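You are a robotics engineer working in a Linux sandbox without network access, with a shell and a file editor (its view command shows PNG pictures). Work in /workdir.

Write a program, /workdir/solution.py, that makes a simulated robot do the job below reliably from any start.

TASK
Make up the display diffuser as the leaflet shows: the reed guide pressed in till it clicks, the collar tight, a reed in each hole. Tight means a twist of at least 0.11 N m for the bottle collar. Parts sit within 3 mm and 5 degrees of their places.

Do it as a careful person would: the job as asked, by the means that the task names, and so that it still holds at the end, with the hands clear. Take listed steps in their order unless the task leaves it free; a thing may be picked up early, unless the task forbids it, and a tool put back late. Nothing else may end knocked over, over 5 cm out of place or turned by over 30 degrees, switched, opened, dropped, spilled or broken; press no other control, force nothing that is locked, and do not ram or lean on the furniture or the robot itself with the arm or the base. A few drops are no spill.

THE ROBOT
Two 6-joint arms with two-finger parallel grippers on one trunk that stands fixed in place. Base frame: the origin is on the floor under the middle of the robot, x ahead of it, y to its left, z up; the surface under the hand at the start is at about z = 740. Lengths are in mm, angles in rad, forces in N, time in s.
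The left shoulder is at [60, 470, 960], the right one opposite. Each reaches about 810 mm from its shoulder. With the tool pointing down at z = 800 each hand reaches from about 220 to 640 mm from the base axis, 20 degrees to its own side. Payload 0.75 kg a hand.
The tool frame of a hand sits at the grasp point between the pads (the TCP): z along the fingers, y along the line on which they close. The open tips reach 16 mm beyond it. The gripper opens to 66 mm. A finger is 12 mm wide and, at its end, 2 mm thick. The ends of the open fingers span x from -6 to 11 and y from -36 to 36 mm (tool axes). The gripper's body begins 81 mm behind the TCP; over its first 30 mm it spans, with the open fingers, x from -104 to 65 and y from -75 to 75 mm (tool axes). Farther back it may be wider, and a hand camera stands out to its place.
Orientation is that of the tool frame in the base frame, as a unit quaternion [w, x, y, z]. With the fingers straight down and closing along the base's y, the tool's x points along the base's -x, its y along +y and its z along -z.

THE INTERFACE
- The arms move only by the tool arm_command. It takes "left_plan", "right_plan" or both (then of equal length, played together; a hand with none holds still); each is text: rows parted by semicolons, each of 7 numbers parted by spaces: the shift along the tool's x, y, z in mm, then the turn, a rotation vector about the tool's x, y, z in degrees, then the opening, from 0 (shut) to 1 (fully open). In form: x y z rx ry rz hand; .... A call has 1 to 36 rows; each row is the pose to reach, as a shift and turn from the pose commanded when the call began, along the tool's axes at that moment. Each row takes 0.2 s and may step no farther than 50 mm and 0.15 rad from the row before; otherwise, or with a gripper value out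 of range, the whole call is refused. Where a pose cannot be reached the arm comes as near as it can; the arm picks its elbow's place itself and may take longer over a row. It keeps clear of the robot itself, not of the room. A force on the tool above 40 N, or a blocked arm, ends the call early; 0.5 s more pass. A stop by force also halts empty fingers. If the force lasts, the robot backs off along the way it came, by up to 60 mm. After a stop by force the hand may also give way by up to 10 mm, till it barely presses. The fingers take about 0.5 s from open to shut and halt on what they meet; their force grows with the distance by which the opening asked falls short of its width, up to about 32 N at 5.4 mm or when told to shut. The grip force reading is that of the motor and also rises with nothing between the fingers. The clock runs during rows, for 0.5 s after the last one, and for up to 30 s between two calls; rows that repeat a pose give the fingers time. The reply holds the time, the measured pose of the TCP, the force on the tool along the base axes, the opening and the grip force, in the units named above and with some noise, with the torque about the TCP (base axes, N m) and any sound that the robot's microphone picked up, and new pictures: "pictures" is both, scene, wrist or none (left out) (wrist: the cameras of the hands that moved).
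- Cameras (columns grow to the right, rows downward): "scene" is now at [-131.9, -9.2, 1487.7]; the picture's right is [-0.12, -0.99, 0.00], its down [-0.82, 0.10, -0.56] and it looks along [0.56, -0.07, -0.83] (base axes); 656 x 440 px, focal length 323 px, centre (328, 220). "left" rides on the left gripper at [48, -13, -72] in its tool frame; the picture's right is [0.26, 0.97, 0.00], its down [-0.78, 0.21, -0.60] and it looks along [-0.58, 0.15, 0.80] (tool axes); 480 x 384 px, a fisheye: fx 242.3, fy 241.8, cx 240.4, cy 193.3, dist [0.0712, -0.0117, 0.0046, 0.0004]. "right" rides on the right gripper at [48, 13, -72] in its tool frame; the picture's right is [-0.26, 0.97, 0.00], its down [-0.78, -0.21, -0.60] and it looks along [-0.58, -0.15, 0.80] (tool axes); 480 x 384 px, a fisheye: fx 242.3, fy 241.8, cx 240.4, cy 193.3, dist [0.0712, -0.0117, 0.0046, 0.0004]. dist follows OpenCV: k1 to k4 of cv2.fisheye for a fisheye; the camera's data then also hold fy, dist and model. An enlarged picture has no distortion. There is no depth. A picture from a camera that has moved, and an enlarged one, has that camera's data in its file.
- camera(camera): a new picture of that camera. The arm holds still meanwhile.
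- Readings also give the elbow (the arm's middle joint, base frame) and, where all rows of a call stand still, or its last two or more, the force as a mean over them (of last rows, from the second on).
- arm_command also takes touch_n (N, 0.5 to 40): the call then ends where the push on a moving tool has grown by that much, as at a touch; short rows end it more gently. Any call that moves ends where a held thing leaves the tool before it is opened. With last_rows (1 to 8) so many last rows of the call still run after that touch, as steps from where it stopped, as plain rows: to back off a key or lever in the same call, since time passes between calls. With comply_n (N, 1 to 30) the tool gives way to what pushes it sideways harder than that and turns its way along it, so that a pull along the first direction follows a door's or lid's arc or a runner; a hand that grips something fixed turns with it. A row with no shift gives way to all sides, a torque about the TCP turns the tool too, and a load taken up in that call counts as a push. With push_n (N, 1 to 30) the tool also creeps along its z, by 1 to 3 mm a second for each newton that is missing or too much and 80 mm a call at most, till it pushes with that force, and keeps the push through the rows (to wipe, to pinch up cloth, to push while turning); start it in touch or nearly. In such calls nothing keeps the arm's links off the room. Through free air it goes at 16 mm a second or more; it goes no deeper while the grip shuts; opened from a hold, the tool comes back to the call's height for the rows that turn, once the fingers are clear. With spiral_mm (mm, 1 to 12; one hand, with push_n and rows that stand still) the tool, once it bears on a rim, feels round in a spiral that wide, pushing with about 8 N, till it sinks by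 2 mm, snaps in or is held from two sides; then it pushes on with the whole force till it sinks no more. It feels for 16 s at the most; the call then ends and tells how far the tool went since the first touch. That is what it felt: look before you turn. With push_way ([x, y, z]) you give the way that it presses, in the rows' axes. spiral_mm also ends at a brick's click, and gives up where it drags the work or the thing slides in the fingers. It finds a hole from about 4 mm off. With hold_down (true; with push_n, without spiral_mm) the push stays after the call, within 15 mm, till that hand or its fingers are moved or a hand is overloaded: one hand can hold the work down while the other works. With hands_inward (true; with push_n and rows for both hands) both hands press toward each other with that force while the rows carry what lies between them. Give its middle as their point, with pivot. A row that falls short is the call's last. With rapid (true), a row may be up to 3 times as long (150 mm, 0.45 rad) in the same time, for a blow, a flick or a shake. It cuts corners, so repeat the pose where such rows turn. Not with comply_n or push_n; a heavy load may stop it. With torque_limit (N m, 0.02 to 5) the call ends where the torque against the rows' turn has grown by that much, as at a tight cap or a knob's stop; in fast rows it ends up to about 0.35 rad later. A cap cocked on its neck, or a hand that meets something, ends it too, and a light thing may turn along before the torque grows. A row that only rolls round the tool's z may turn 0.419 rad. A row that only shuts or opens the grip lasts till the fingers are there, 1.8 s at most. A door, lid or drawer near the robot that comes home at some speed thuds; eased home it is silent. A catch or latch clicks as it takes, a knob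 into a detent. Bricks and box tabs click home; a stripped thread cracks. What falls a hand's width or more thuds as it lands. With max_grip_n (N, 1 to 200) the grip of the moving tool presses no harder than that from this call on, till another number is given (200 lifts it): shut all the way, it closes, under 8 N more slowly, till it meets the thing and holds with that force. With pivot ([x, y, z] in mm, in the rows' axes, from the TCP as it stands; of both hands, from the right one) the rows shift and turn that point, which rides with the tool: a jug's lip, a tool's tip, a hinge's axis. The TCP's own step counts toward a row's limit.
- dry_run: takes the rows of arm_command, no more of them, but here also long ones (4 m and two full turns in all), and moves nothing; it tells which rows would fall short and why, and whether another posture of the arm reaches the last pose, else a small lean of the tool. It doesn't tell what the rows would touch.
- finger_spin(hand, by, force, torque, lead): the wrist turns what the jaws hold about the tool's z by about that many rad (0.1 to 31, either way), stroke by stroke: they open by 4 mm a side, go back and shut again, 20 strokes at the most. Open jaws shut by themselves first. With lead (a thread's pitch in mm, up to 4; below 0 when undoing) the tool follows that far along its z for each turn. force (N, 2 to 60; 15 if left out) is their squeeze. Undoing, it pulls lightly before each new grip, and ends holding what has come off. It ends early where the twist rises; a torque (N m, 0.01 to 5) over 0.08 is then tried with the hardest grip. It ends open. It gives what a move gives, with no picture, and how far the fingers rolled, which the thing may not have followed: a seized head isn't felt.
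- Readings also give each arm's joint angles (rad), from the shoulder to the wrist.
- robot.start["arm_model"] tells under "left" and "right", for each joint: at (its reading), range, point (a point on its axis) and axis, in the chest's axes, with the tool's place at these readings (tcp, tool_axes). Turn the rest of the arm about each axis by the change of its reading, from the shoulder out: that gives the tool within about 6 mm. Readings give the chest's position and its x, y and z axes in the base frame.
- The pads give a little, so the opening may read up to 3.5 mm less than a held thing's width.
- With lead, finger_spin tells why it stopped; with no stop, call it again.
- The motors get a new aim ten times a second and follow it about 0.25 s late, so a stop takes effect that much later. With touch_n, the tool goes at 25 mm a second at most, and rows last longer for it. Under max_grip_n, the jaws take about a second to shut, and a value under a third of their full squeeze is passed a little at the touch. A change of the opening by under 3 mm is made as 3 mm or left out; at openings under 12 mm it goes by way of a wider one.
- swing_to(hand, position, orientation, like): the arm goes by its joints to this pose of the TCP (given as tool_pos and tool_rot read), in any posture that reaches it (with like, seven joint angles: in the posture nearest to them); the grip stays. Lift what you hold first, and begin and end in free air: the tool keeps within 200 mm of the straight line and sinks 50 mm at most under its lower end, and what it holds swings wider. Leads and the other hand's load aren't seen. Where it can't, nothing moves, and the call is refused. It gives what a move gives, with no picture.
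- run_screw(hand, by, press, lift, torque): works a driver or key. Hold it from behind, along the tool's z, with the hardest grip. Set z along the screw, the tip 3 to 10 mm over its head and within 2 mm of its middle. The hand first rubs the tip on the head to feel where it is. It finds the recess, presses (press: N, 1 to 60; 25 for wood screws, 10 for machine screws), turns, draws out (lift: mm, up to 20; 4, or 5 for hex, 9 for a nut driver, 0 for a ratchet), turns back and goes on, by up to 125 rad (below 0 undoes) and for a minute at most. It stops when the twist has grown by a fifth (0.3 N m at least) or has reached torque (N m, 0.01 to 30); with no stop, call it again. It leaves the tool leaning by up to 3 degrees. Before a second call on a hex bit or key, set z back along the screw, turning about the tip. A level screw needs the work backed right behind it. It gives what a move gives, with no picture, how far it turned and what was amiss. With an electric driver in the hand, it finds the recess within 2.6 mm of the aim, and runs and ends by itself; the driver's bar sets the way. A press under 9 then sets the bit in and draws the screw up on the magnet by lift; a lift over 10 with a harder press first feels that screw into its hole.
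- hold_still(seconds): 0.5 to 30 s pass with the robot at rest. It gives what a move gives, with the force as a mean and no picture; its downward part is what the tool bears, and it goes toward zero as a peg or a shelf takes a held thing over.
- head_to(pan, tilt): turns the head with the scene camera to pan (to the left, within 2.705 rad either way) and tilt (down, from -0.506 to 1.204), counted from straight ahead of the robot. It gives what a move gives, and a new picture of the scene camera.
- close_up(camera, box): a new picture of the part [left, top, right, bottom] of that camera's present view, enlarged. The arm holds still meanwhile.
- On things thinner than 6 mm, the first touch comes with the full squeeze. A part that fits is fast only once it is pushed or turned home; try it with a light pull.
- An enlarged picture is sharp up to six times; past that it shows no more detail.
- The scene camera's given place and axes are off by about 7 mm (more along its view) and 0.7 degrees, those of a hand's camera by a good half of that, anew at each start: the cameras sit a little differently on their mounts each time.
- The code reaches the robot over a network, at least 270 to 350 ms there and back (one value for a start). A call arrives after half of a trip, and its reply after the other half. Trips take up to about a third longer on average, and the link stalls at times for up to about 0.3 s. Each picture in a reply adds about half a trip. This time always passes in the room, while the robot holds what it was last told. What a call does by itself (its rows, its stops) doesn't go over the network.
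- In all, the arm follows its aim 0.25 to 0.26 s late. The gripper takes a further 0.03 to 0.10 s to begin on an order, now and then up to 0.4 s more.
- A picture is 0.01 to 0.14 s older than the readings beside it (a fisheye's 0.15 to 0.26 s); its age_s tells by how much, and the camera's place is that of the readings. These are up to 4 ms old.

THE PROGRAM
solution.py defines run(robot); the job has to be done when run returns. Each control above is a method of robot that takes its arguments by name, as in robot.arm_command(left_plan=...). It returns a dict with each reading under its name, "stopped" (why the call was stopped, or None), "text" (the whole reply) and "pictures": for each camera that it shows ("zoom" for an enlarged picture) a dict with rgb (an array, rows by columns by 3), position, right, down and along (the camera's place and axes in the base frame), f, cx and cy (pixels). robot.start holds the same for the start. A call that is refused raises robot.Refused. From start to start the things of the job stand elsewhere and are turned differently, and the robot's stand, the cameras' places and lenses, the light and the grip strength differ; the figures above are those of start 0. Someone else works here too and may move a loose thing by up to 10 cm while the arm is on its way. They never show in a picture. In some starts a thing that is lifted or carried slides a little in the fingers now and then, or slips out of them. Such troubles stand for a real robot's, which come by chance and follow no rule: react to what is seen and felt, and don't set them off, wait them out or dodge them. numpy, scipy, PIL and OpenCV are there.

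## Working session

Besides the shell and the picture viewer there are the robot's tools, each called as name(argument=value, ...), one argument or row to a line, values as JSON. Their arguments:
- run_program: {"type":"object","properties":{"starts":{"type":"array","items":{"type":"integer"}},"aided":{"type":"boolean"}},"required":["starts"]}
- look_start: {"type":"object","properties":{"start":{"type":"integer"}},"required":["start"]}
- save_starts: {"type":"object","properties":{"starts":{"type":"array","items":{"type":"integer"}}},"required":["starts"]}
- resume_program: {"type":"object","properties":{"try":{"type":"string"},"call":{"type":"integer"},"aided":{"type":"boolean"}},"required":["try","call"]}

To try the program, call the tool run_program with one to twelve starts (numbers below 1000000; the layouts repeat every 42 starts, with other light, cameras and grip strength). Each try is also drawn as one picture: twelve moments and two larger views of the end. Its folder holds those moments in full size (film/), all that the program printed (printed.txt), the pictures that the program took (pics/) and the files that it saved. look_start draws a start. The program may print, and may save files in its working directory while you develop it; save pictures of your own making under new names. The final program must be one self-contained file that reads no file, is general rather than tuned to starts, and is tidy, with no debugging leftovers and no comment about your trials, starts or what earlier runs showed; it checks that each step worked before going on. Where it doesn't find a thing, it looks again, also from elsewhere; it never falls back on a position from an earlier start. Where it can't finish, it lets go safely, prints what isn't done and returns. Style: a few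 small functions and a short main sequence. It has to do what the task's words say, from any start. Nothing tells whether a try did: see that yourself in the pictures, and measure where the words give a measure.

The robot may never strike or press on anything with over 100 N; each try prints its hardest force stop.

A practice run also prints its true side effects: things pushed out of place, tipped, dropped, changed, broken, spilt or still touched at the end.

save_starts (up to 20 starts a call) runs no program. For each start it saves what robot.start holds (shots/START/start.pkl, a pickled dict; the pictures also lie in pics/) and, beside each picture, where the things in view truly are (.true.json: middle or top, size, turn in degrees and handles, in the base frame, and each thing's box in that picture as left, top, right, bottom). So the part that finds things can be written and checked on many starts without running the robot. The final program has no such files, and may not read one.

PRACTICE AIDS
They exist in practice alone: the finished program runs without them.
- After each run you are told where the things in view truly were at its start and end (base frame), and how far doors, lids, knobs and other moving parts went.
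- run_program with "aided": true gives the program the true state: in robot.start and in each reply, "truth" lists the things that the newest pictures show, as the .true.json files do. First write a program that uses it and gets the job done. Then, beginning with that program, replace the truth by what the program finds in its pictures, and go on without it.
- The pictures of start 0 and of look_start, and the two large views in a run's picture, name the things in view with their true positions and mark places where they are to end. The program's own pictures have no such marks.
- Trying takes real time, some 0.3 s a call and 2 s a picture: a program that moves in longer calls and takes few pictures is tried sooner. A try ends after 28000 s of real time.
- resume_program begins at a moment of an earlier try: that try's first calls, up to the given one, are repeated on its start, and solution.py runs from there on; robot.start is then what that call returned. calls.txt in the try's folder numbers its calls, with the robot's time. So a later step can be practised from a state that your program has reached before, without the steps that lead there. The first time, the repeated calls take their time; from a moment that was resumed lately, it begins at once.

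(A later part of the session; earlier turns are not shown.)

```bash
cd /workdir; ls; wc -l src/*.py; cat src/p0_head.py src/p1_view.py src/p2_arm.py
```

```text
__pycache__
dev
pics
runs
shots
solution.py
src
src_028
src_old
start0
  129 src/p0_head.py
  194 src/p1_view.py
  295 src/p2_arm.py
   90 src/p3_board.py
  114 src/p4_parts.py
  174 src/p5_bench.py
  186 src/p6_plan.py
  265 src/p7_hands.py
  336 src/p8_job.py
 1783 total
"""Make up the display diffuser: bottle, reed guide, collar, five reeds."""
import copy
from collections import namedtuple
from functools import lru_cache

import cv2
import numpy as np
from scipy.optimize import least_squares
from scipy.spatial import ConvexHull
from scipy.spatial.transform import Rotation

UP = np.array([0.0, 0.0, 1.0])


class Failed(Exception):
    """The job cannot be finished."""


class Setback(Exception):
    """A try at a step has come to nothing."""


# ---------------------------------------------------------------- geometry

def unit(v):
    v = np.asarray(v, float)
    return v / (np.linalg.norm(v, axis=-1, keepdims=True) + 1e-12)


def length(v):
    return np.linalg.norm(v, axis=-1)


def turn(vector):
    return Rotation.from_rotvec(vector).as_matrix()


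def turn_of(matrix):
    return Rotation.from_matrix(matrix).as_rotvec()


def turn_onto(a, b):
    """The least turn that takes direction a onto direction b."""
    return turn(unit(np.cross(a, b)) * angle(a, b))


def angle(a, b):
    return np.arccos(np.clip(np.sum(unit(a) * unit(b), -1), -1, 1))


def heading(azimuth):
    return np.stack([np.cos(azimuth), np.sin(azimuth), 0.0 * azimuth], -1)


def frame(axis):
    """A frame whose z is the given axis."""
    x = unit(np.cross([0.31, 0.93, 0.17], axis))
    return np.column_stack([x, np.cross(axis, x), axis])


def line(a, b, count):
    """Points and tangents along a straight edge."""
    a, b = np.array(a, float), np.array(b, float)
    steps = (np.arange(count)[:, None] + 0.5) / count
    return a + steps * (b - a), np.tile(unit(b - a), (count, 1))


def circle(centre, radius, count):
    """Points and tangents round a level circle."""
    a = np.arange(count) * 2 * np.pi / count
    out = np.column_stack([np.cos(a), np.sin(a), 0 * a])
    return np.array(centre) + radius * out, np.cross(UP, out)


def joined(pieces):
    return tuple(np.concatenate(column) for column in zip(*pieces))


def facing(azimuth, pitch, roll=0.0):
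    """The axes of a tool that leans by pitch from straight down toward azimuth."""
    return Rotation.from_euler('ZYZ', np.stack(np.broadcast_arrays(azimuth, np.pi - pitch, roll), -1)).as_matrix()


def bearing(v):
    return np.arctan2(v[..., 1], v[..., 0])


def grid(*ranges):
    """All combinations of the values, one column for each range."""
    return [column.ravel() for column in np.meshgrid(*ranges, indexing='ij')]


def box(xs, ys, zs):
    return np.column_stack(grid(xs, ys, zs)).astype(float)


class Body:
    """A thing of some shape at the place p with the axes R."""

    def __init__(self, shape, p, R=np.eye(3)):
        self.shape, self.p, self.R = shape, np.array(p, float), R

    @property
    def axis(self):
        return self.R[:, 2]

    def at(self, points):
        return self.p + np.asarray(points) @ self.R.T

    def hull(self):
        return self.at(self.shape.corners)

    def distance(self, points):
        return self.shape.distance((points - self.p) @ self.R)

    def moved(self, shift):
        return Body(self.shape, self.p + shift, self.R)


class Block:
    """The shape of a box."""

    def __init__(self, xs, ys, zs):
        self.corners = box(xs, ys, zs)

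    def distance(self, points):
        gaps = np.maximum(self.corners[0] - points, points - self.corners[-1])
        return np.maximum(np.maximum(gaps[..., 0], gaps[..., 1]), gaps[..., 2])


# ---------------------------------------------------------------- pictures

class View:
    """A picture with the place p and the axes R of its camera."""

    def __init__(self, picture):
        self.p = np.array(picture['position'], float)
        axes = np.column_stack([picture['right'], picture['down'], picture['along']])
        self.R = Rotation.from_matrix(axes).as_matrix()
        self.f = np.array([picture['f'], picture.get('fy', picture['f'])])
        self.c = np.array([picture['cx'], picture['cy']]) - 0.5
        self.fisheye = np.r_[1, picture['dist']][::-1] if picture.get('model') == 'fisheye' else None
        self.rgb = picture['rgb']
        self.size = np.array(self.rgb.shape[1::-1])
        self.tone = cv2.GaussianBlur(np.sqrt(self.rgb.astype(np.float32) + 4), (0, 0), 0.7)
        self.hidden = np.zeros(self.rgb.shape[:2], np.uint8)

    def without_robot(self):
        """Leave out what is as dark as the robot."""
        bright = cv2.blur(self.rgb.max(2), (3, 3))
        self.hidden = cv2.dilate(np.uint8(bright < 0.24 * np.percentile(bright, 90)), np.ones((5, 5)))
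        return self

    def without(self, solids):
        """The view with the outlines of these convex solids left out."""
        view = copy.copy(self)
        view.hidden = self.hidden.copy()
        for points in solids:
            points = points[(points - self.p) @ self.R[:, 2] > 8]
            if len(points):
                outline = cv2.convexHull(np.int32(np.clip(self.project(points), -9999, 9999)))
                cv2.fillConvexPoly(view.hidden, outline, 1)
                cv2.polylines(view.hidden, [outline], True, 1, 7)
        return view

    def in_warmth(self):
        """The view with edges only where warm colours meet cold ones."""
        view = copy.copy(self)
        view.tone = np.dstack([5 * self.warmth()] * 3)
        return view

    def warmth(self):
        red, _, blue = cv2.split(cv2.GaussianBlur(self.rgb.astype(np.float32), (0, 0), 1))
        return (red - blue) / (red + blue + 40)

    def placed(self, p, R):
        view = copy.copy(self)
        view.p, view.R = p, R
        return view

    def project(self, points):
        c = (points - self.p) @ self.R
        if self.fisheye is None:
            return c[..., :2] / np.maximum(c[..., 2:], 1e-3) * self.f + self.c
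        off = np.arctan2(length(c[..., :2]), c[..., 2])
        return unit(c[..., :2]) * (off * np.polyval(self.fisheye, off ** 2))[..., None] * self.f + self.c

    def ray(self, pixels):
        m = (np.asarray(pixels, float) - self.c) / self.f
        off = np.arctan(length(m))
        for _ in range(0 if self.fisheye is None else 8):
            off = length(m) / np.polyval(self.fisheye, off ** 2)
        return np.concatenate([unit(m) * np.sin(off)[..., None], np.cos(off)[..., None]], -1) @ self.R.T

    def on_level(self, pixels, z):
        rays = self.ray(pixels)
        return self.p + rays * ((z - self.p[2]) / rays[..., 2:])

    def sample(self, image, pixels):
        flat = np.clip(pixels.reshape(-1, 2), -9, 9999).astype(np.float32)
        grid = np.resize(flat, (len(flat) // 512 + 1, 512, 2))
        values = cv2.remap(image, grid, None, cv2.INTER_LINEAR, borderMode=cv2.BORDER_REPLICATE)
        return values.reshape(-1, *image.shape[2:])[:len(flat)].reshape(*pixels.shape[:-1], *image.shape[2:])

    def shows(self, pixels):
        inside = np.all((pixels > 2) & (pixels < self.size - 3), -1)
        return inside & (self.sample(self.hidden, pixels) == 0)

    def normals(self, points, tangents):
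        pixels = self.project(points)
        along = unit(self.project(points + 0.1 * tangents) - pixels)
        return pixels, along[..., ::-1] * [-1, 1]

    def nearest_edges(self, pixels, normals, reach):
        """How far along its normal the picture's edge lies from each pixel, and that edge's strength."""
        steps = np.arange(-reach - 1, reach + 1.01, 0.5)
        across = pixels[:, None] + steps[:, None] * normals[:, None]
        aside = normals[:, None, ::-1] * [1, -1]
        profile = sum(self.sample(self.tone, across + k * aside) for k in (-1, 0, 1)) / 3
        slope = length(profile[:, 2:] - profile[:, :-2])
        before, here, after = slope[:, :-2], slope[:, 1:-1], slope[:, 2:]
        merit = np.minimum(here, 1 + 0.1 * here) * np.exp(-0.5 * (steps[2:-2] / reach) ** 2)
        merit *= (here >= before) & (here >= after)
        best = np.arange(len(pixels)), merit.argmax(1)
        bend = np.minimum(before[best] - 2 * here[best] + after[best], -1e-6)
        shift = steps[2:-2][best[1]] + 0.25 * (before[best] - after[best]) / bend
        return shift, here[best] * (merit[best] > 0)


def close_up(robot, camera, view, around, radius):
    """An enlarged picture of a ball round a point, from the camera whose whole picture is placed like view."""
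    half = np.clip(view.f[0] * radius / length(around - view.p), 30, view.size[1] / 2 - 1) * np.array([1, 1])
    middle = np.clip(view.project(around), half, view.size - half)
    box = np.rint(np.r_[middle - half, middle + half]).astype(int).tolist()
    return View(robot.close_up(camera=camera, box=box)['pictures']['zoom'])


Fit = namedtuple('Fit', 'p R support count weight')


def fit_edges(views, edges, p, R, spread, reaches, faint=0.25):
    """Move a body from the pose (p, R) until its edges lie on those of the pictures.

    edges(eye) gives their points and tangents in the body's own frame; spread is how far off each
    part of the pose may be, and reaches how many pixels away the edges are looked for, round by round.
    """
    spread, moved = np.array(spread, float), np.zeros(6)
    for reach in reaches:
        gaps, slopes, count = [], [], 0
        for view in views:
            points, tangents = edges((view.p - p) @ R)
            points = points @ R.T
            pixels, normals = view.normals(p + points, tangents @ R.T)
            shift, strength = view.nearest_edges(pixels, normals, reach)
            push = np.sum((view.project(p + points + 0.01 * np.eye(3)[:, None]) - pixels) * normals, -1).T / 0.01
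            seen = view.shows(pixels)
            count += seen.sum()
            gaps.append(-shift[seen & (strength > faint)])
            slopes.append(np.hstack([push, np.cross(points, push)])[seen & (strength > faint)] * spread)
        gap, slope, step = np.concatenate(gaps), np.concatenate(slopes), np.zeros(6)
        for width in reach / np.array([2.0, 3, 3, 4, 5, 5]):
            trust = 4 / (1 + ((gap + slope @ step) / width) ** 2) ** 2
            weight = slope.T @ (trust[:, None] * slope) + np.eye(6)
            step = -np.linalg.solve(weight, slope.T @ (trust * gap) + moved)
        moved += step
        p, R = p + (step * spread)[:3], turn((step * spread)[3:]) @ R
    support = np.sum(np.abs(gap + slope @ step) < 0.4 * reaches[-1]) / max(count, 1)
    return Fit(p, R, support, count, weight / np.outer(spread, spread))


class Match:
    """Tells how well the edges of a picture bear out a body near a point, with so many mm of slack."""

    def __init__(self, view, point, slack):
        self.view = view
        scale = view.f[0] / length(point - view.p)
        blur = max(0.12 * scale, 0.5)
        tone = cv2.GaussianBlur(view.tone, (0, 0), blur)
        dx, dy = (cv2.Sobel(tone, -1, *order) * np.hypot(blur, 1) / 8 for order in ((1, 0), (0, 1)))
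        xx, xy, yy = ((a * b).sum(2) for a, b in ((dx, dx), (dx, dy), (dy, dy)))
        self.maps = []
        for c, s in heading(np.arange(12) * np.pi / 12)[:, :2].tolist():
            across = np.abs(c * c * xx + 2 * c * s * xy + s * s * yy)
            strength = np.maximum(np.sqrt(across) - 2 * np.sqrt(np.abs(xx + yy - across)), 0)
            merit = strength / (strength + 0.15)
            spread = cv2.dilate(merit, cv2.getStructuringElement(cv2.MORPH_ELLIPSE, (2 * int(slack * scale) + 1,) * 2))
            near = cv2.blur(spread, (int(8 * scale) | 1,) * 2)
            self.maps.append(np.pad((spread - 0.5 * near - 0.2) * (view.hidden == 0), 1))
        self.maps = np.array(self.maps)

    def merits(self, body, shifts):
        """The merit of the body at each of these shifts."""
        points, tangents = body.shape.edges((self.view.p - body.p) @ body.R)
        pixels, normals = self.view.normals(body.at(points), tangents @ body.R.T)
        push = self.view.project(body.at(points) + np.eye(3)[:, None]) - pixels
        x, y = (np.clip(pixels[:, k] + shifts @ push[..., k] + 1.5, 0, self.view.size[k] + 1).astype(int) for k in (0, 1))
        return self.maps[np.rint(bearing(normals) * 12 / np.pi).astype(int) % 12, y, x].sum(1) / np.sqrt(len(points))


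def search(views, bodies, shifts, slack, spread, tries):
    """Try these poses of a body with these shifts, fit the most promising to the pictures, and give the best."""
    rough, fine = ([Match(view, bodies[0].p, mm) for view in views] for mm in (slack, 0.3))
    merits = np.array([sum(match.merits(body, shifts) for match in rough) for body in bodies])
    reach = max(3, 1.3 * slack * max(view.f[0] / length(bodies[0].p - view.p) for view in views))
    promise, axes, found = merits.max(1), np.array([body.axis for body in bodies]), []
    for _ in range(min(tries, len(bodies))):
        k = promise.argmax()
        promise -= 0.6 * (angle(axes, axes[k]) < 0.5)
        promise[k], body = -np.inf, bodies[k]
        fit = fit_edges(views, body.shape.edges, body.p + shifts[merits[k].argmax()], body.R, spread, np.geomspace(reach, 2, 5))
        body = Body(body.shape, fit.p, fit.R)
        body.merit = sum(match.merits(body, np.zeros((1, 3)))[0] for match in fine)
        body.support, body.count = fit.support, fit.count
        found.append(body)
    return max(found, key=lambda body: body.merit)


def search_near(views, body, far, tilt):
    """Find a body again, within so many mm and rad of where it is thought to be."""
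    steps, leans = np.arange(-far, far + 0.1), (0, -1, 1) if tilt else 0
    bodies = [Body(body.shape, body.p, turn(tilt * body.R @ lean) @ body.R) for lean in box(leans, leans, 0)]
    shifts = box(steps, steps, steps if len(views) > 1 else 0.6 * steps[::far]) @ frame(unit(body.p - views[-1].p)).T
    return search(views, bodies, shifts, 0.8, [2, 2, 2] + [0.001 + 0.6 * tilt] * 3, 5)

# ---------------------------------------------------------------- arms

UPPER_ARM, FOREARM, HAND = np.array([59.5, 0, 300]), 300.0, 199.75
LOWEST = np.array([-3.05, -1.81, 0.45, -3.05, -1.83, -3.05])
HIGHEST = np.array([3.05, 1.22, 3.10, 3.05, 2.19, 3.05])
JAWS = 66.0


def forward(q):
    """The TCP from the shoulder, and the tool's axes, for one or many sets of joint angles."""
    upper = Rotation.from_euler('ZY', q[..., :2])
    fore = Rotation.from_euler('ZY', np.stack([q[..., 0], q[..., 1] + q[..., 2]], -1))
    R = (fore * Rotation.from_euler('ZYZ', q[..., 3:])).as_matrix()
    return upper.apply(UPPER_ARM) + fore.apply(FOREARM * UP) + HAND * R[..., 2], R


def inverse(p, R, near):
    """Joint angles for one or many tool poses, with the wrist posture nearest to near."""
    wrist = p - HAND * R[..., 2]
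    a, b, crook = length(UPPER_ARM), FOREARM, angle(UPPER_ARM, UP)
    bend = np.arccos(np.clip((length(wrist) ** 2 - a * a - b * b) / (2 * a * b), -1, 1))
    waist = np.arctan2(wrist[..., 1], wrist[..., 0])
    shoulder = angle(wrist, UP) - crook - np.arctan2(b * np.sin(bend), a + b * np.cos(bend))
    fore = Rotation.from_euler('ZY', np.stack([waist, shoulder + bend + crook], -1)).as_matrix()
    M = np.swapaxes(fore, -1, -2) @ R
    one, other = (np.stack([waist, shoulder, bend + crook, np.arctan2(s * M[..., 1, 2], s * M[..., 0, 2]),
                            s * np.arccos(np.clip(M[..., 2, 2], -1, 1)),
                            np.arctan2(s * M[..., 2, 1], -s * M[..., 2, 0])], -1) for s in (1, -1))
    return np.where(np.abs(one - near)[..., 3:4] <= np.abs(other - near)[..., 3:4], one, other)


def gravity_levers(q):
    """How hard gravity bears on each joint, from -1 to 1."""
    fore = q[..., 1] + q[..., 2]
    roll, pitch = q[..., 3], q[..., 4]
    return np.stack([0 * fore, (np.sin(q[..., 1] + 0.2) + np.sin(fore)) / 2, np.sin(fore),
                     -np.sin(fore) * np.sin(roll) * np.sin(pitch),
                     np.sin(fore) * np.cos(pitch) + np.cos(fore) * np.cos(roll) * np.sin(pitch), 0 * fore], -1)


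def hand_solids(opening):
    """The hand as convex solids in the tool's frame, the two fingers first."""
    slices = [(16.5, -2, 8, 0, 2), (-30, -19, 22, 4, 22), (-50, -27, 28, 6, 27), (-72, -21, 21, 6, 27)]
    finger = np.vstack([box((back, front), (inner, outer), z) for z, back, front, inner, outer in slices])
    finger[:, 1] += opening / 2
    bracket = np.vstack([box(x, (-27, 27), z) for x, z in ((-40, -135), (-40, -110), (-104, -90), (-117, -113), (-70, -139))])
    return [finger, finger * [1, -1, 1], bracket, box((-21, 28), (-77, 77), (-101, -71)),
            box((20, 64), (-25, 25), (-97, -72)), box((-40, 37), (-37, 37), (-235, -100))]


@lru_cache
def hand_points(opening):
    """Points along all edges of the hand."""
    points = [np.linspace(solid[a], solid[b], int(length(solid[a] - solid[b]) / 16) + 2) for solid in hand_solids(opening)
              for corners in ConvexHull(solid).simplices for a, b in zip(corners, np.roll(corners, 1))]
    return np.unique(np.vstack(points).round(2), axis=0)


class Arm:
    """One arm. Its joints stick, and read a little wrong; both are made up for here."""

    SPREAD = np.r_[[0.04] * 6, [0.01] * 6, [15.0, 15.0, 3.0], [5.0] * 3, [0.008] * 3]
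    PLAY = np.array([3.8, 9.5, 7.0, 1.5, 1.5, 5.0]) * 1e-3
    SAG = np.array([0, -23.0, -9.7, -12.0, -7.0, 0]) * 1e-3
    STIFFNESS = np.array([43, 265, 227, 78, 37, 10.4])

    def __init__(self, robot, name):
        self.robot, self.name = robot, name
        self.side = 1 if name == 'left' else -1
        self.signs = np.array([-self.side, 1, 1, -self.side, 1, -self.side])
        model = robot.start['arm_model'][name]
        self.shoulder = np.add(model['point'][1], np.round(robot.start['chest position']))
        self.errors = np.zeros(len(self.SPREAD))
        self.sightings, self.heard, self.lost, self.drag = [], '', None, np.inf
        self.opening, self.held, self.load, self.parked = JAWS, None, 0.0, False
        self.read(robot.start)
        self.aim = self.q.copy()
        p, R = forward(self.q)
        view = View(robot.start['pictures'][name])
        self.mount, self.lens = (R.T @ (view.p - self.shoulder - p), R.T @ view.R), view

    @property
    def base(self):
        return self.shoulder + self.errors[12:15]

    def read(self, reply):
        self.reply = reply
        w, x, y, z = reply[self.name + '_tool_rot']
        self.q = np.delete(reply[self.name + '_joint angles'], 2) * self.signs
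        self.refine(np.array(reply[self.name + '_tool_pos']), Rotation.from_quat([x, y, z, w]).as_matrix())
        self.width = reply[self.name + '_gripper_width']
        self.force, self.torque = np.array(reply[self.name + '_contact_force']), np.array(reply[self.name + '_wrist_torque'])
        self.heard += reply['text'].partition('heard:')[2].partition('\n')[0]
        return reply

    def check_hold(self):
        if self.held and self.width < 0.7 * self.held.shape.radius:
            self.lost, self.held, self.load = self.carried(), None, 0.0
            raise Setback('the %s has slipped out of the fingers' % self.lost.shape.name)

    def carried(self):
        p, R = self.pose()
        return Body(self.held.shape, p + R @ self.held.p, R @ self.held.R)

    def carry(self, part):
        p, R = self.pose()
        self.held, self.load = Body(part.shape, (part.p - p) @ R, R.T @ part.R), part.shape.weight

    def refine(self, p, R):
        """Sharpen the rounded joint readings with the tool's read pose."""
        places, axes = forward(self.q + np.vstack([np.zeros(6), 1e-4 * np.eye(6)]))
        gaps = np.hstack([(places + self.shoulder - p) / 0.1, turn_of(axes @ R.T) / 2e-3])
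        slopes = (gaps[1:] - gaps[0]).T / 1e-4
        self.q = self.q - np.linalg.solve(slopes.T @ slopes + np.eye(6) / 1e-6, slopes.T @ gaps[0])

    def pose(self, q=None, errors=None):
        """The true pose of the tool."""
        q, e = self.q if q is None else q, self.errors if errors is None else errors
        p, R = forward(q + e[:6] + e[6:12] * gravity_levers(q))
        return p + self.shoulder + e[12:15], R

    def joints(self, p, R, near=np.zeros(6)):
        """The joint readings at which the tool truly has this pose."""
        e = self.errors
        q = inverse(p - self.base, R, near) - e[:6]
        return q - e[6:12] * gravity_levers(q)

    def camera_pose(self, q=None, errors=None):
        e = self.errors if errors is None else errors
        p, R = self.pose(q, e)
        return p + R @ (self.mount[0] + e[15:18]), R @ turn(e[18:21]) @ self.mount[1]

    def solids(self):
        p, R = self.pose()
        elbow, wrist = np.array(self.reply[self.name + '_elbow']), p - HAND * R[:, 2]
        joint = box((-40, 40), (-40, 40), (-40, 40))
        return [p + solid @ R.T for solid in hand_solids(self.width)] + [np.vstack([elbow + joint, wrist + joint])]

    def command(self, path, **options):
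        """Aim the motors at these joint angles, one after the other; true if nothing stopped the arm."""
        if min(aim[2] for aim in path) < LOWEST[2] - 0.15:
            raise Setback('the %s arm cannot reach so far' % self.name)
        p, R = forward(self.aim)
        places, axes = forward(np.array(path))
        rows = np.hstack([(places - p) @ R, np.degrees(turn_of(R.T @ axes))])
        plan = ';'.join(' '.join('%.3f' % v for v in [*row, self.opening / JAWS]) for row in rows)
        reply = self.read(self.robot.arm_command(**{self.name + '_plan': plan}, **options))
        free = not reply['stopped'] and 'out of reach' not in reply['text']
        self.aim, self.parked = np.array(path[-1]) if free else self.q + self.sag(self.q), False
        if self.held and not free:
            self.rest(1.0)
        self.check_hold()
        return free

    def follow(self, path, step=40.0, **options):
        """Like command, with as many rows put in between as the robot needs."""
        rows = [self.aim]
        for aim in path:
            gap = aim - rows[-1]
            count = int(max(np.abs(gap) @ [650, 650, 450, 200, 200, 0] / step, np.abs(gap).sum() / 0.14)) + 1
            rows += list(rows[-1] + gap * np.arange(1, count + 1)[:, None] / count)
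        return all(self.command(rows[i:i + 20], **options) for i in range(1, len(rows), 20))

    def levers(self, q, tip=np.zeros(3)):
        """How far, in metres, a point that rides with the tool rises for each joint's turn."""
        places, axes = forward(q + np.vstack([np.zeros(6), 1e-4 * np.eye(6)]))
        heights = (places + axes @ tip)[:, 2]
        return (heights[1:] - heights[0]) / 0.1

    def sag(self, q):
        """What the aim has to be ahead of the joints to bear the arm and its load."""
        return self.SAG * gravity_levers(q) + self.load * self.levers(q) / self.STIFFNESS

    def aims(self, path):
        """The aims that take the sagging, sticking joints along a path."""
        return [goal + self.sag(goal) + self.PLAY * np.clip((goal - since) / 0.002, -1, 1)
                for since, goal in zip([self.q, *path], path)]

    def swing(self, goal):
        """Go through free air, joint by joint."""
        aim = np.clip(self.aims([goal])[0], LOWEST - [0, 0, 0.1, 0, 0, 0], HIGHEST)
        p, R = forward(aim)
        x, y, z, w = Rotation.from_matrix(R).as_quat().tolist()
        try:
            self.read(self.robot.swing_to(hand=self.name, position=(p + self.shoulder).tolist(), orientation=[w, x, y, z],
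                                          like=np.insert(aim * self.signs, 2, 0).tolist()))
            self.aim = aim
        except self.robot.Refused:
            self.follow([aim])

    def straight(self, p, R, step=15.0):
        """The joint angles along a straight way to a pose."""
        start, axes = self.pose()
        swivel = turn_of(R @ axes.T)
        count = int(max(length(p - start) / step, length(swivel) / 0.08)) + 1
        path = [self.q]
        for share in np.arange(1, count + 1) / count:
            path.append(self.joints(start + share * (p - start), turn(share * swivel) @ axes, path[-1]))
        return path[1:]

    def glide(self, p, R, step=15.0, **options):
        return self.follow(self.aims(self.straight(p, R, step)), **options)

    def off(self, p, R, tip=np.zeros(3)):
        """How far a point that rides with the tool is from where this pose has it."""
        here, axes = self.pose()
        return here - p + (axes - R) @ tip

    def poise(self, p, R, tip=np.zeros(3), way=-UP, within=0.5):
        """Come to a pose along the given way, again and again till it is met, with every joint ready to go on."""
        self.goal = goal = self.joints(p, R, self.q)
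        run_up = goal - self.joints(p - 5 * way, R, goal)
        play = self.PLAY * np.where(run_up > 0, 1, -1)
        aim = goal + self.sag(goal) + play
        for attempt in range(10):
            back = aim - run_up - 2.5 * play
            if not self.follow([back, back, (back + aim) / 2, aim, aim, aim - 0.8 * play * (np.abs(run_up) < 1e-3)]):
                return
            miss = self.off(p, R, tip)
            if max(length(np.cross(miss, way)), abs(miss @ way) / 3) < within * (1 + attempt / 8):
                return
            aim = aim + (goal - self.q) * max(0.9 - 0.2 * attempt, 0.4)

    def advance(self, shift, step=3.0):
        """Move on in a straight line from the pose last come to."""
        p, R = self.pose(self.goal)
        count = int(length(shift) / step - 0.01) + 1
        path = [self.joints(p + shift * k / count, R, self.goal) for k in range(count + 1)]
        self.goal = path[-1]
        return self.follow([self.aim + q - path[0] for q in path[1:]])

    def feel(self, shift, lag=3.0, step=1.5):
        """Move on in short steps, till the tool falls behind by more than its joints stick; true if it went all the way."""
        start, way, behind = self.pose()[0], unit(shift), [0.0]
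        for k in range(1, int(length(shift) / step) + 12):
            if not self.advance(step * way):
                return False
            gone = (self.pose()[0] - start) @ way
            behind.append(k * step - gone)
            if gone > length(shift) - step / 2 or behind[-1] > min(behind[-5:]) + lag * (1 if gone > 3 else 1.8):
                break
        return gone > length(shift) - step / 2

    def bear(self, newtons, over, tip=np.zeros(3)):
        """Press down harder by so much, and keep the tip over its place."""
        aim = self.aim - newtons * self.levers(self.q, tip) / self.STIFFNESS
        p, R = forward(aim)
        here, axes = self.pose()
        return self.follow([inverse(p + 0.6 * (over - here - axes @ tip) * [1, 1, 0], R, aim)])

    def ease(self):
        """Stop pressing."""
        self.follow([(self.aim + self.q + self.sag(self.q)) / 2, self.q + self.sag(self.q)])

    def rest(self, seconds=0.5):
        self.read(self.robot.hold_still(seconds=seconds))
        self.check_hold()

    def grip(self, opening):
        if opening != self.opening:
            self.opening, self.held, self.load = opening, None, 0.0
            self.command([self.aim] * 2)

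    def picture(self, around=None, radius=None):
        """A picture from the hand's camera: the whole, or a close-up of a ball round a point."""
        self.rest()
        if around is None:
            view = View(self.robot.camera(camera=self.name)['pictures'][self.name])
        else:
            view = close_up(self.robot, self.name, self.lens.placed(*self.camera_pose()), around, radius)
        return view.placed(*self.camera_pose())

    def look(self, board):
        """Take a picture, and learn from the board in it where the hand truly is."""
        view = self.picture().without_robot()
        view.R = board.rough_axes(view, 0.11)
        fit = board.place_camera([view], (5, 4, 3))
        if fit.support > 0.6 and fit.count > 110:
            self.sightings.append((self.q, fit.p, fit.R, np.linalg.inv(fit.weight)))
            self.learn()

    def learn(self):
        """Fit the arm's errors to all sightings of the board, trusting those from near this posture most."""
        q, p, R, scatter = map(np.array, zip(*self.sightings))
        slack = 0.1 + 0.5 * np.minimum(length(q - self.q), 1)
        floor = slack[:, None, None] ** 2 * np.diag([1, 1, 1, 2e-5, 2e-5, 2e-5])
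        whiten = np.linalg.inv(np.linalg.cholesky(scatter + floor))

        def gaps(x):
            places, axes = self.camera_pose(q, x * self.SPREAD)
            gap = np.hstack([places - p, turn_of(axes @ np.swapaxes(R, 1, 2))])
            return np.r_[np.einsum('nij,nj->ni', whiten, gap).ravel(), x]

        self.errors = least_squares(gaps, self.errors / self.SPREAD, loss='soft_l1', f_scale=2).x * self.SPREAD
```

```bash
cd /workdir; cat src/p3_board.py src/p4_parts.py src/p5_bench.py
```

```text
# ---------------------------------------------------------------- the board

TABLE, FELT, PLINTH_TOP = 740.0, 749.0, 773.0
FELT_HALF, PLINTH_HALF, PLINTH_AT = np.array([90.2, 305.5]), np.array([45.0, 60.0]), np.array([10.0, 20.0])
RECESS_RADIUS, RECESS_FLOOR = 28.9, 756.0


class Board:
    """The parts board with the plinth on it: the yardstick for every camera and arm."""

    def __init__(self, centre, yaw):
        self.centre, self.R = np.r_[centre, 0], turn(yaw * UP)
        self.seat = self.at(*PLINTH_AT, RECESS_FLOOR)

    def at(self, x, y, z):
        return self.centre + self.R @ [x, y, z]

    def corners(self, middle, half, z):
        return [self.at(*(middle + half * signs), z) for signs in ((-1, -1), (1, -1), (1, 1), (-1, 1))]

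    def outline(self, eye):
        """The edges between felt and wood, each with the wood on its left."""
        felt, top = self.corners(0, FELT_HALF, FELT), self.corners(PLINTH_AT, PLINTH_HALF, PLINTH_TOP)
        pieces = [line(felt[i], felt[i - 1], (80, 24)[i % 2]) for i in range(4)]
        for a, b in zip(np.roll(top, 1, 0), top):
            drop = (PLINTH_TOP - FELT) * UP * (np.cross(b - a, UP) @ (eye - a) > 0)
            pieces.append(line(a - drop, b - drop, 24))
        return joined(pieces)

    def rough_axes(self, view, span):
        """The camera's axes, turned by up to span, that put wood and felt on their sides of the outline."""
        points, tangents = self.outline(view.p)
        warm = np.pad(np.where(view.hidden, np.nan, view.warmth()), 1, constant_values=np.nan)
        sweep = np.arange(-span, span, 2.5 / view.f[0])
        turns = np.stack(np.meshgrid(sweep, sweep, np.arange(-span, span + 0.01, span / 2)), -1).reshape(-1, 3) @ view.R.T
        on, beside = (view.project((p - view.p) @ turn(turns) + view.p) for p in (points, points + np.cross(UP, tangents)))
        wood, felt = (np.clip(np.rint(on + k * unit(beside - on)).astype(int) + 1, 0, view.size + 1) for k in (3, -3))
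        step = warm[wood[..., 1], wood[..., 0]] - warm[felt[..., 1], felt[..., 0]]
        return turn(turns[np.nansum(np.clip(step, -0.15, 0.15), 1).argmax()]) @ view.R

    def place_camera(self, views, reaches):
        """The pose at which the camera of these views sees the board as they do."""
        eye = views[0].p
        points, tangents = joined([self.outline(eye), circle(self.at(*PLINTH_AT, PLINTH_TOP), RECESS_RADIUS, 48)])
        fit = Fit(eye, np.eye(3), 0, 0, None)
        for shown, rounds in (([view.in_warmth() for view in views], reaches), (views, (2, 2))):
            fit = fit_edges(shown, lambda _: (points - eye, tangents), fit.p, fit.R, [10] * 3 + [0.05] * 3, rounds)
        return fit._replace(p=eye + (eye - fit.p) @ fit.R, R=fit.R.T @ views[0].R)


def find_board(view):
    """Match the board's pattern of felt and wood to a map of the table top."""
    cell = 4.0
    x, y = np.meshgrid(np.arange(50, 850, cell), np.arange(-750, 750, cell), indexing='ij')
    pixels = view.project(np.stack([x, y, 0 * x + FELT], -1))
    warm, seen = view.sample(view.warmth(), pixels), view.shows(pixels)
    warm = np.clip(warm - np.percentile(warm[seen], 60) + 0.08, -0.08, 0.08) * seen
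    near = np.stack(np.meshgrid(np.arange(-50, 51), np.arange(-90, 91), indexing='ij'), -1) * cell
    best = []
    for yaw in np.radians(np.arange(-20, 21, 2)):
        local = near @ turn(yaw * UP)[:2, :2]
        past = np.max(np.abs(local) - FELT_HALF, -1)
        pattern = np.sign(past) * (np.abs(past) < 16) + 0.3 * np.all(np.abs(local - PLINTH_AT) < PLINTH_HALF, -1)
        match = cv2.filter2D(warm.astype(np.float32), -1, pattern, borderType=cv2.BORDER_CONSTANT)
        best.append((match.max(), x.flat[match.argmax()], y.flat[match.argmax()], yaw))
    _, *centre, yaw = max(best)
    return Board(centre, yaw)


class Scene:
    """The camera on the head, placed by the board."""

    def __init__(self, robot):
        self.robot = robot
        self.view = View(robot.camera(camera='scene')['pictures']['scene']).without_robot()
        self.board = find_board(self.view)
        self.view.R = self.board.rough_axes(self.view, 0.02)
        views = [self.picture(self.board.at(0, y, FELT), 120) for y in (-220, 0, 220)]
        fit = self.board.place_camera(views, (12, 8, 5, 4, 3))
        if fit.support < 0.6:
            raise Failed('the parts board is not to be seen')
        self.view = self.view.placed(fit.p, fit.R)

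    def picture(self, around=None, radius=None):
        if around is None:
            view = View(self.robot.camera(camera='scene')['pictures']['scene'])
        else:
            view = close_up(self.robot, 'scene', self.view, around, radius)
        return view.placed(self.view.p, self.view.R)

# ---------------------------------------------------------------- the parts

class Shape:
    """A turned part, given by the corners (radius, height, sharp) of its section, counter-clockwise.

    grips are the heights above its middle at which the pads may take it, the best first.
    """

    def __init__(self, name, corners, grips, weight=0.0):
        corners = np.array(corners, float)
        self.name, self.grips, self.weight = name, grips, weight
        self.height, self.radius = corners[:, 1].max(), corners[:, 0].max()
        self.section, self.sharp = corners[:, :2] - [0, self.height / 2], corners[:, 2] > 0
        self.sides = np.roll(self.section, -1, 0) - self.section
        self.outward = unit(self.sides)[:, ::-1] * [1, -1]
        self.solid = np.zeros((1000, 400), np.uint8)
        cv2.fillPoly(self.solid, [np.int32(10 * self.section + [0, 500])], 1)
        self.solid = cv2.erode(self.solid, np.ones((3, 3)))
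        self.corners = self.rings(16)[0].reshape(-1, 3)
        self.size, self.foot = np.hypot(self.radius, self.height / 2), -self.height / 2 * UP

    def distance(self, points):
        return np.maximum(np.hypot(points[..., 0], points[..., 1]) - self.radius, np.abs(points[..., 2]) - self.height / 2)

    def holds(self, points):
        rows, columns = np.clip(10 * points[..., 2] + 500, 0, 999), np.minimum(10 * length(points[..., :2]), 399)
        return self.solid[rows.astype(int), columns.astype(int)] > 0

    def rings(self, count):
        """Points and tangents round every corner of the section."""
        out, tangents = circle([0, 0, 0], 1, count)
        points = self.section[:, None, :1] * out + self.section[:, None, 1:] * UP
        return points, np.broadcast_to(tangents, points.shape), out

    def edges(self, eye):
        """The outline and the sharp corners that an eye sees; all in the part's own frame."""
        points, tangents, out = self.rings(40)
        normals = self.outward[:, None, :1] * out + self.outward[:, None, 1:] * UP
        after, before = (np.sum(n * (eye - points), -1) > 0 for n in (normals, np.roll(normals, 1, 0)))
        shown = ((after != before) | (after & self.sharp[:, None])) & (self.section[:, :1] > 0)
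        pieces = [(points[shown], tangents[shown])]
        for (r, z), (dr, dz), (nr, nz) in zip(self.section, self.sides, self.outward):
            graze = (r * nr - nz * (eye[2] - z)) / (nr * length(eye[:2]) + 1e-9)
            for swing in (1, -1) if nr > 0.1 and abs(graze) < 1 and np.hypot(dr, dz) > 2 else ():
                way = heading(bearing(eye) + swing * np.arccos(graze))
                count = int(8 * np.hypot(dr, dz) / self.radius) + 1
                pieces.append(line(r * way + z * UP, (r + dr) * way + (z + dz) * UP, count))
        points, tangents = joined(pieces)
        sight = points[:, None] + unit(eye - points)[:, None] * np.geomspace(0.7, 2.5 * self.radius, 40)[:, None]
        free = ~self.holds(sight).any(1)
        return points[free], tangents[free]


class Reed(Shape):
    """A thin rod."""

    def __init__(self):
        super().__init__('reed', [(1.5, z, 0) for z in range(0, 201, 20)], [92.0])

    def edges(self, eye):
        side = self.radius * unit(np.cross(UP, eye))
        return joined([line(k * side + self.foot, k * side - self.foot, 100) for k in (1, -1)] +
                      [line(k * self.foot - 0.7 * side, k * self.foot + 0.7 * side, 5) for k in (1, -1)])


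class Plinth(Block):
    """The block with the round recess; its frame lies in the middle of the recess's floor."""

    name, size = 'plinth', 70.0

    def __init__(self):
        super().__init__((-45, 45), (-60, 60), (-7, 17))

    def edges(self, eye):
        top = self.corners[[1, 5, 7, 3]]
        pieces = [circle(17 * UP, RECESS_RADIUS, 48)]
        for a, b in zip(np.roll(top, 1, 0), top):
            pieces.append(line(a, b, 24))
            if np.cross(b - a, UP) @ unit(eye - a) > 0.15:
                pieces += [line(a - 24 * UP, b - 24 * UP, 16), line(a, a - 24 * UP, 5), line(b, b - 24 * UP, 5)]
        return joined(pieces)


class Leaflet(Block):
    """The standing card; its frame lies in the middle of its lower edge, with z up its face."""

    name, lean = 'leaflet', turn([0, 0.48, 0])
    face = np.array([(0, -210, 0), (0, 210, 0), (0, 210, 303), (0, -210, 303)])

    def __init__(self):
        super().__init__((0, 200), (-210, 210), (-100, 303))

    def edges(self, eye):
        return joined([line(a, b, 30) for a, b in zip(np.roll(self.face, 1, 0), self.face)])


class Mouth:
    """The top of the closed bottle: the collar's ring and the guide's five holes, from the middle of the guide's face."""

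    name, size, holes = 'holes', 24.0, circle([0, 0, 0], 8.5, 5)[0]

    def edges(self, eye):
        points, tangents = COLLAR.edges(eye + 10 * UP)
        return joined([(points - 10 * UP, tangents)] + [circle(hole, 3.5, 24) for hole in self.holes])


BOTTLE = Shape('bottle', [(0, 0, 0), (27, 0, 0), (28, 1.5, 0), (28, 17.4, 1), (28, 41.8, 1), (28, 56.2, 0), (23.2, 64.2, 0),
                          (16, 69, 1), (16, 86, 1), (13.6, 86, 1), (13.6, 40, 0), (0, 40, 0)], [-8.0], 2.5)
GUIDE = Shape('reed guide', [(0, 7, 0), (11.1, 7, 1), (11.1, 0, 1), (11.9, 0, 1), (12.6, 7, 1), (15, 7, 1), (15, 15, 1),
                             (0, 15, 0)], [3.5, -2.0])
COLLAR = Shape('collar', [(17, 0, 1), (21, 0, 1), (21, 23.3, 0), (20.3, 24, 1), (14, 24, 1), (13.2, 23.2, 0), (13.2, 22, 0),
                          (17, 22, 0)], [2.0])
REED, PLINTH, LEAFLET, MOUTH = Reed(), Plinth(), Leaflet(), Mouth()

# ---------------------------------------------------------------- the bench

PLATFORM_TOP = 836.0
ANY_AXES = [frame(np.cos(tilt) * UP + np.sin(tilt) * heading(way)) for tilt in np.radians(np.arange(0, 181, 15))
            for way in np.linspace(0, 2 * np.pi, max(1, round(24 * np.sin(tilt))), endpoint=False)]


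def find_platform(view):
    """The robot's own platform, which reaches over the table's edge."""
    x, y = np.meshgrid(np.arange(130, 230, 0.5), np.arange(-300, 300, 10.0))
    pixels = view.project(np.stack([x, y, 0 * x + PLATFORM_TOP], -1))
    profile = np.median(view.sample(view.tone, pixels), 0)
    slope = length(profile[8:] - profile[:-8])
    rise = np.argmax(slope > min(0.5 * slope.max(), 1.0))
    return Body(Block((-600, 0), (-900, 900), (-200, 0)), [x[0, 4 + rise + slope[rise:rise + 12].argmax()], 0, PLATFORM_TOP])


def find_leaflet(view, board):
    """Try the card's outline at all places behind the board, and fit the one that is palest inside."""
    points, tangents = LEAFLET.edges(None)
    pale = cv2.blur(np.log(view.rgb[..., 2] + np.float32(20)), (3, 3))
    places = board.centre + box(np.arange(100, 400, 10), np.arange(-250, 251, 10), TABLE)
    tried = []
    for yaw in np.arange(-0.7, 0.71, 0.04):
        R = turn(yaw * UP) @ LEAFLET.lean
        inner, outer = (view.project(places[:, None] + (points + k * np.cross([1, 0, 0], tangents)) @ R.T) for k in (8, -8))
        step = np.clip(view.sample(pale, inner) - view.sample(pale, outer), -0.3, 0.3)
        merits = np.sum(step * view.shows(inner) * view.shows(outer) * np.repeat([1, 2, 1, 1], 30), 1)
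        tried.append((merits.max(), yaw, places[merits.argmax()]))
    _, yaw, place = max(tried)
    fit = fit_edges([view], LEAFLET.edges, place, turn(yaw * UP) @ LEAFLET.lean, [6, 6, 0.1, 0.001, 0.001, 0.03], (4, 3, 2))
    return Body(LEAFLET, fit.p, fit.R)


class Bench:
    """The table with all that is known to be on it."""

    def __init__(self, scene, arms):
        self.scene, self.board, self.arms = scene, scene.board, arms
        self.platform, self.leaflet = find_platform(scene.view), find_leaflet(scene.view, self.board)
        self.table = Body(Block((-2000, 2000), (-2000, 2000), (0, TABLE)), [0, 0, 0])
        self.felt = Body(Block((-95, 95), (-310, 310), (0, FELT)), self.board.centre, self.board.R)
        self.rails = [Body(Block((-54, 54), (-5, 5), (0, 12)), self.board.at(0, y, FELT), self.board.R) for y in (-135, -245)]
        self.plinth = Body(PLINTH, self.board.seat, self.board.R)
        self.rims = [self.felt.at(box((-97, 97), (y - 6, y + 6), (TABLE, FELT))) for y in (-308, 308)]
        self.parts, self.sure, self.mouth = {}, False, None
        self.lying, self.standing, self.missed = [], [], []

    def tiles(self):
        """Enlarged pictures of the table round the board."""
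        return [self.scene.picture(self.board.at(40, y, TABLE), 230) for y in (0, -300, 300)]

    def shift_plinth(self, shift):
        """Take note that the plinth has moved, with all that stands on it."""
        for body in filter(None, [*self.parts.values(), *self.standing, self.mouth]):
            if length((body.p - self.plinth.p)[:2]) < RECESS_RADIUS:
                body.p = body.p + shift
        self.plinth.p = self.plinth.p + shift

    def find_plinth(self, far):
        """Look for the plinth within so many mm of where it was last seen."""
        view = self.scene.picture(self.plinth.p, 90 + far).without_robot()
        cells, steps = np.arange(-far, far + 1, 40), np.arange(-20, 21, 2.5)
        bodies = [Body(PLINTH, self.plinth.p + [x, y, 0], turn(yaw * UP) @ self.plinth.R)
                  for x, y, yaw in box(cells, cells, np.linspace(-1, 1, 9) * (0.1 + far / 400))]
        plinth = search([view], bodies, box(steps, steps, 0), 2.0, [3, 3, 0.01, 0.001, 0.001, 0.05], 4)
        if plinth.support > 0.55:
            self.shift_plinth((plinth.p - self.plinth.p) * (1 - UP))
            self.plinth.R = plinth.R
        return plinth.support > 0.55

    def things(self, but=()):
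        every = [self.table, self.felt, self.platform, self.leaflet, self.plinth, *self.rails, *self.parts.values(),
                 *self.lying, *self.standing]
        return [body for body in every if body not in but]

    def room(self, points, but=()):
        """How far each point is from the nearest thing."""
        return np.min([body.distance(points) for body in self.things(but)], 0)

    def floor(self, points):
        """The height of what bears a thing at each of these points."""
        heights = np.full(np.shape(points)[:-1], TABLE)
        for body in (self.felt, *self.rails, self.plinth):
            top = body.hull()[:, 2].max()
            heights = np.where(body.distance(points * (1 - UP) + (top - 1) * UP) < 0, top, heights)
        return np.where(length((points - self.plinth.p)[..., :2]) < RECESS_RADIUS, RECESS_FLOOR, heights)

    def fallen(self, part):
        """About where a part lies that has dropped from here."""
        below = [other.hull()[:, 2].max() - 7 for other in self.parts.values() if length((other.p - part.p)[:2]) < 10]
        return Body(part.shape, np.r_[part.p[:2], max([self.floor(part.p), *below]) + part.shape.height / 2])

    def map_of(self, views, z, known):
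        """The table as these pictures show it, in cells of a millimetre: places, colours, and where nothing known lies."""
        known = [*known, *self.rims, self.leaflet.at(1.03 * LEAFLET.face - 8 * UP)]
        x, y = np.meshgrid(np.arange(self.platform.p[0] - 15, self.board.centre[0] + 300),
                           np.arange(-520, 520) + self.board.centre[1], indexing='ij')
        places = np.stack([x, y, 0 * x + z], -1)
        tone, seen = np.zeros(places.shape, np.float32), np.zeros(x.shape, bool)
        for view in views:
            pixels = view.project(places)
            shown = view.without(known).shows(pixels) & (self.platform.distance(view.on_level(pixels, PLATFORM_TOP - 1)) > 2)
            tone[shown & ~seen] = view.sample(view.tone, pixels[shown & ~seen])
            seen |= shown
        return places, tone, cv2.erode(np.uint8(seen), np.ones((3, 3))) > 0

    def spots(self, views):
        """Places where edges run every way and nothing known lies, the plainest first."""
        known = [self.plinth, *self.rails, *self.parts.values(), *self.lying]
        places, tone, seen = self.map_of(views, FELT + 11, [body.hull() for body in known])
        dx, dy = (cv2.Sobel(tone, -1, *order) / 8 for order in ((1, 0), (0, 1)))
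        weight = seen / (np.sqrt((dx * dx + dy * dy).sum(2)) + 0.5) ** 1.5
        xx, xy, yy = (cv2.GaussianBlur(np.float32((a * b).sum(2) * weight), (0, 0), 9)
                      for a, b in ((dx, dx), (dx, dy), (dy, dy)))
        strength = (xx + yy) / 2 - np.hypot((xx - yy) / 2, xy)
        peaks = (strength == cv2.dilate(strength, np.ones((31, 31)))) & (strength > 0.04)
        return places[peaks][np.argsort(-strength[peaks])]

    def resting(self, view, shape, point, far):
        """The best fit of a part that lies any way up within so many mm of where this point is seen."""
        pixel, slack = view.project(point), shape.radius / 13
        floor = max(self.floor(point), point[2] - shape.size)
        steps = np.arange(-far, far + 0.1, 1.3 * slack)
        bodies = [Body(shape, view.on_level(pixel, floor - (shape.corners @ R[2]).min()), R) for R in ANY_AXES]
        return search([view], bodies, box(steps, steps, 0), slack, [3, 3, 3, 0.1, 0.1, 0.1], 12)

    def guesses(self, views, shape, count):
        """Where these pictures may show a part, the likeliest first."""
        fits, found = [], []
        for spot in self.spots(views)[:count]:
            view = min(views, key=lambda view: length(view.project(spot) - view.size / 2))
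            fits.append(self.resting(view.without([body.hull() for body in self.parts.values()]), shape, spot,
                                     shape.height / 2 + 8))
        for body in sorted(fits, key=lambda body: -body.merit):
            clear = min(thing.distance(body.p) for thing in (self.leaflet, self.platform, *self.parts.values())) > 5
            if body.merit > 1 and clear and all(length(body.p - other.p) > 20 for other in found):
                found.append(body)
        return found

    def laid(self, view, ends):
        """The reed that is seen between two points, laid on what bears it."""
        pixels, along = view.project(ends), np.linspace(-1, 1, 81)[:, None]
        rises = np.arange(-30, 30.1, 0.5)
        for _ in range(3):
            floor = self.floor(ends.mean(0) + along * (ends[1] - ends[0]) / 2)[:, None]
            heights = np.max(floor - along * rises, 0) + REED.radius
            ends = view.on_level(pixels, heights.min() + rises[heights.argmin()] * np.array([[-1], [1]]))
        return Body(REED, ends.mean(0), frame(unit(ends[1] - ends[0])))

    def reeds_in(self, views):
        """The reeds that these pictures show lying about, the plainest first."""
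        rims = [self.felt.at(box((x - 4, x + 4), (-310, 310), (TABLE, FELT))) for x in (-94, 94)]
        places, tone, seen = self.map_of(views, FELT + 8, rims + [body.hull() for body in self.standing])
        span, middle, ridges, found = int(length(seen.shape)), np.array(seen.shape) / 2, [], []
        for way in np.radians(np.arange(0, 180, 1.5)):
            axes = turn(way * UP)[:2, :2]
            to_map = np.column_stack([axes, middle - axes @ [span / 2, span / 2]])
            bright, shown = (cv2.warpAffine(image, to_map[::-1], (span, span), flags=cv2.INTER_LINEAR + cv2.WARP_INVERSE_MAP)
                             for image in (tone[..., 0], np.float32(seen)))
            bright = cv2.blur(bright, (7, 1))
            ridge = np.clip(bright - np.maximum(np.roll(bright, 3, 0), np.roll(bright, -3, 0)), -0.1, 0.6) * shown / 0.6
            merit = (3.5 * cv2.blur(ridge, (201, 1)) * 201 - 2.5 * cv2.blur(ridge, (261, 1)) * 261) / 201
            for row, column in np.argwhere((merit > 0.2) & (merit == cv2.dilate(merit, np.ones((9, 101))))):
                ridges.append((merit[row, column], way, *(to_map @ [column, row, 1])))
        for merit, way, x, y in sorted(ridges, reverse=True)[:200]:
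            reed = self.laid(views[0], places[0, 0] + [x, y, 0] + np.outer([-100, 100], heading(way)))
            points = reed.at(line(REED.foot, -REED.foot, 50)[0])
            reed.merit = merit - sum(share * np.mean(other.distance(points) < 6)
                                     for share, others in ((1, found), (0.3, self.missed)) for other in others)
            if reed.merit > 0.2:
                found.append(reed)
        return sorted(found, key=lambda reed: -reed.merit)
```

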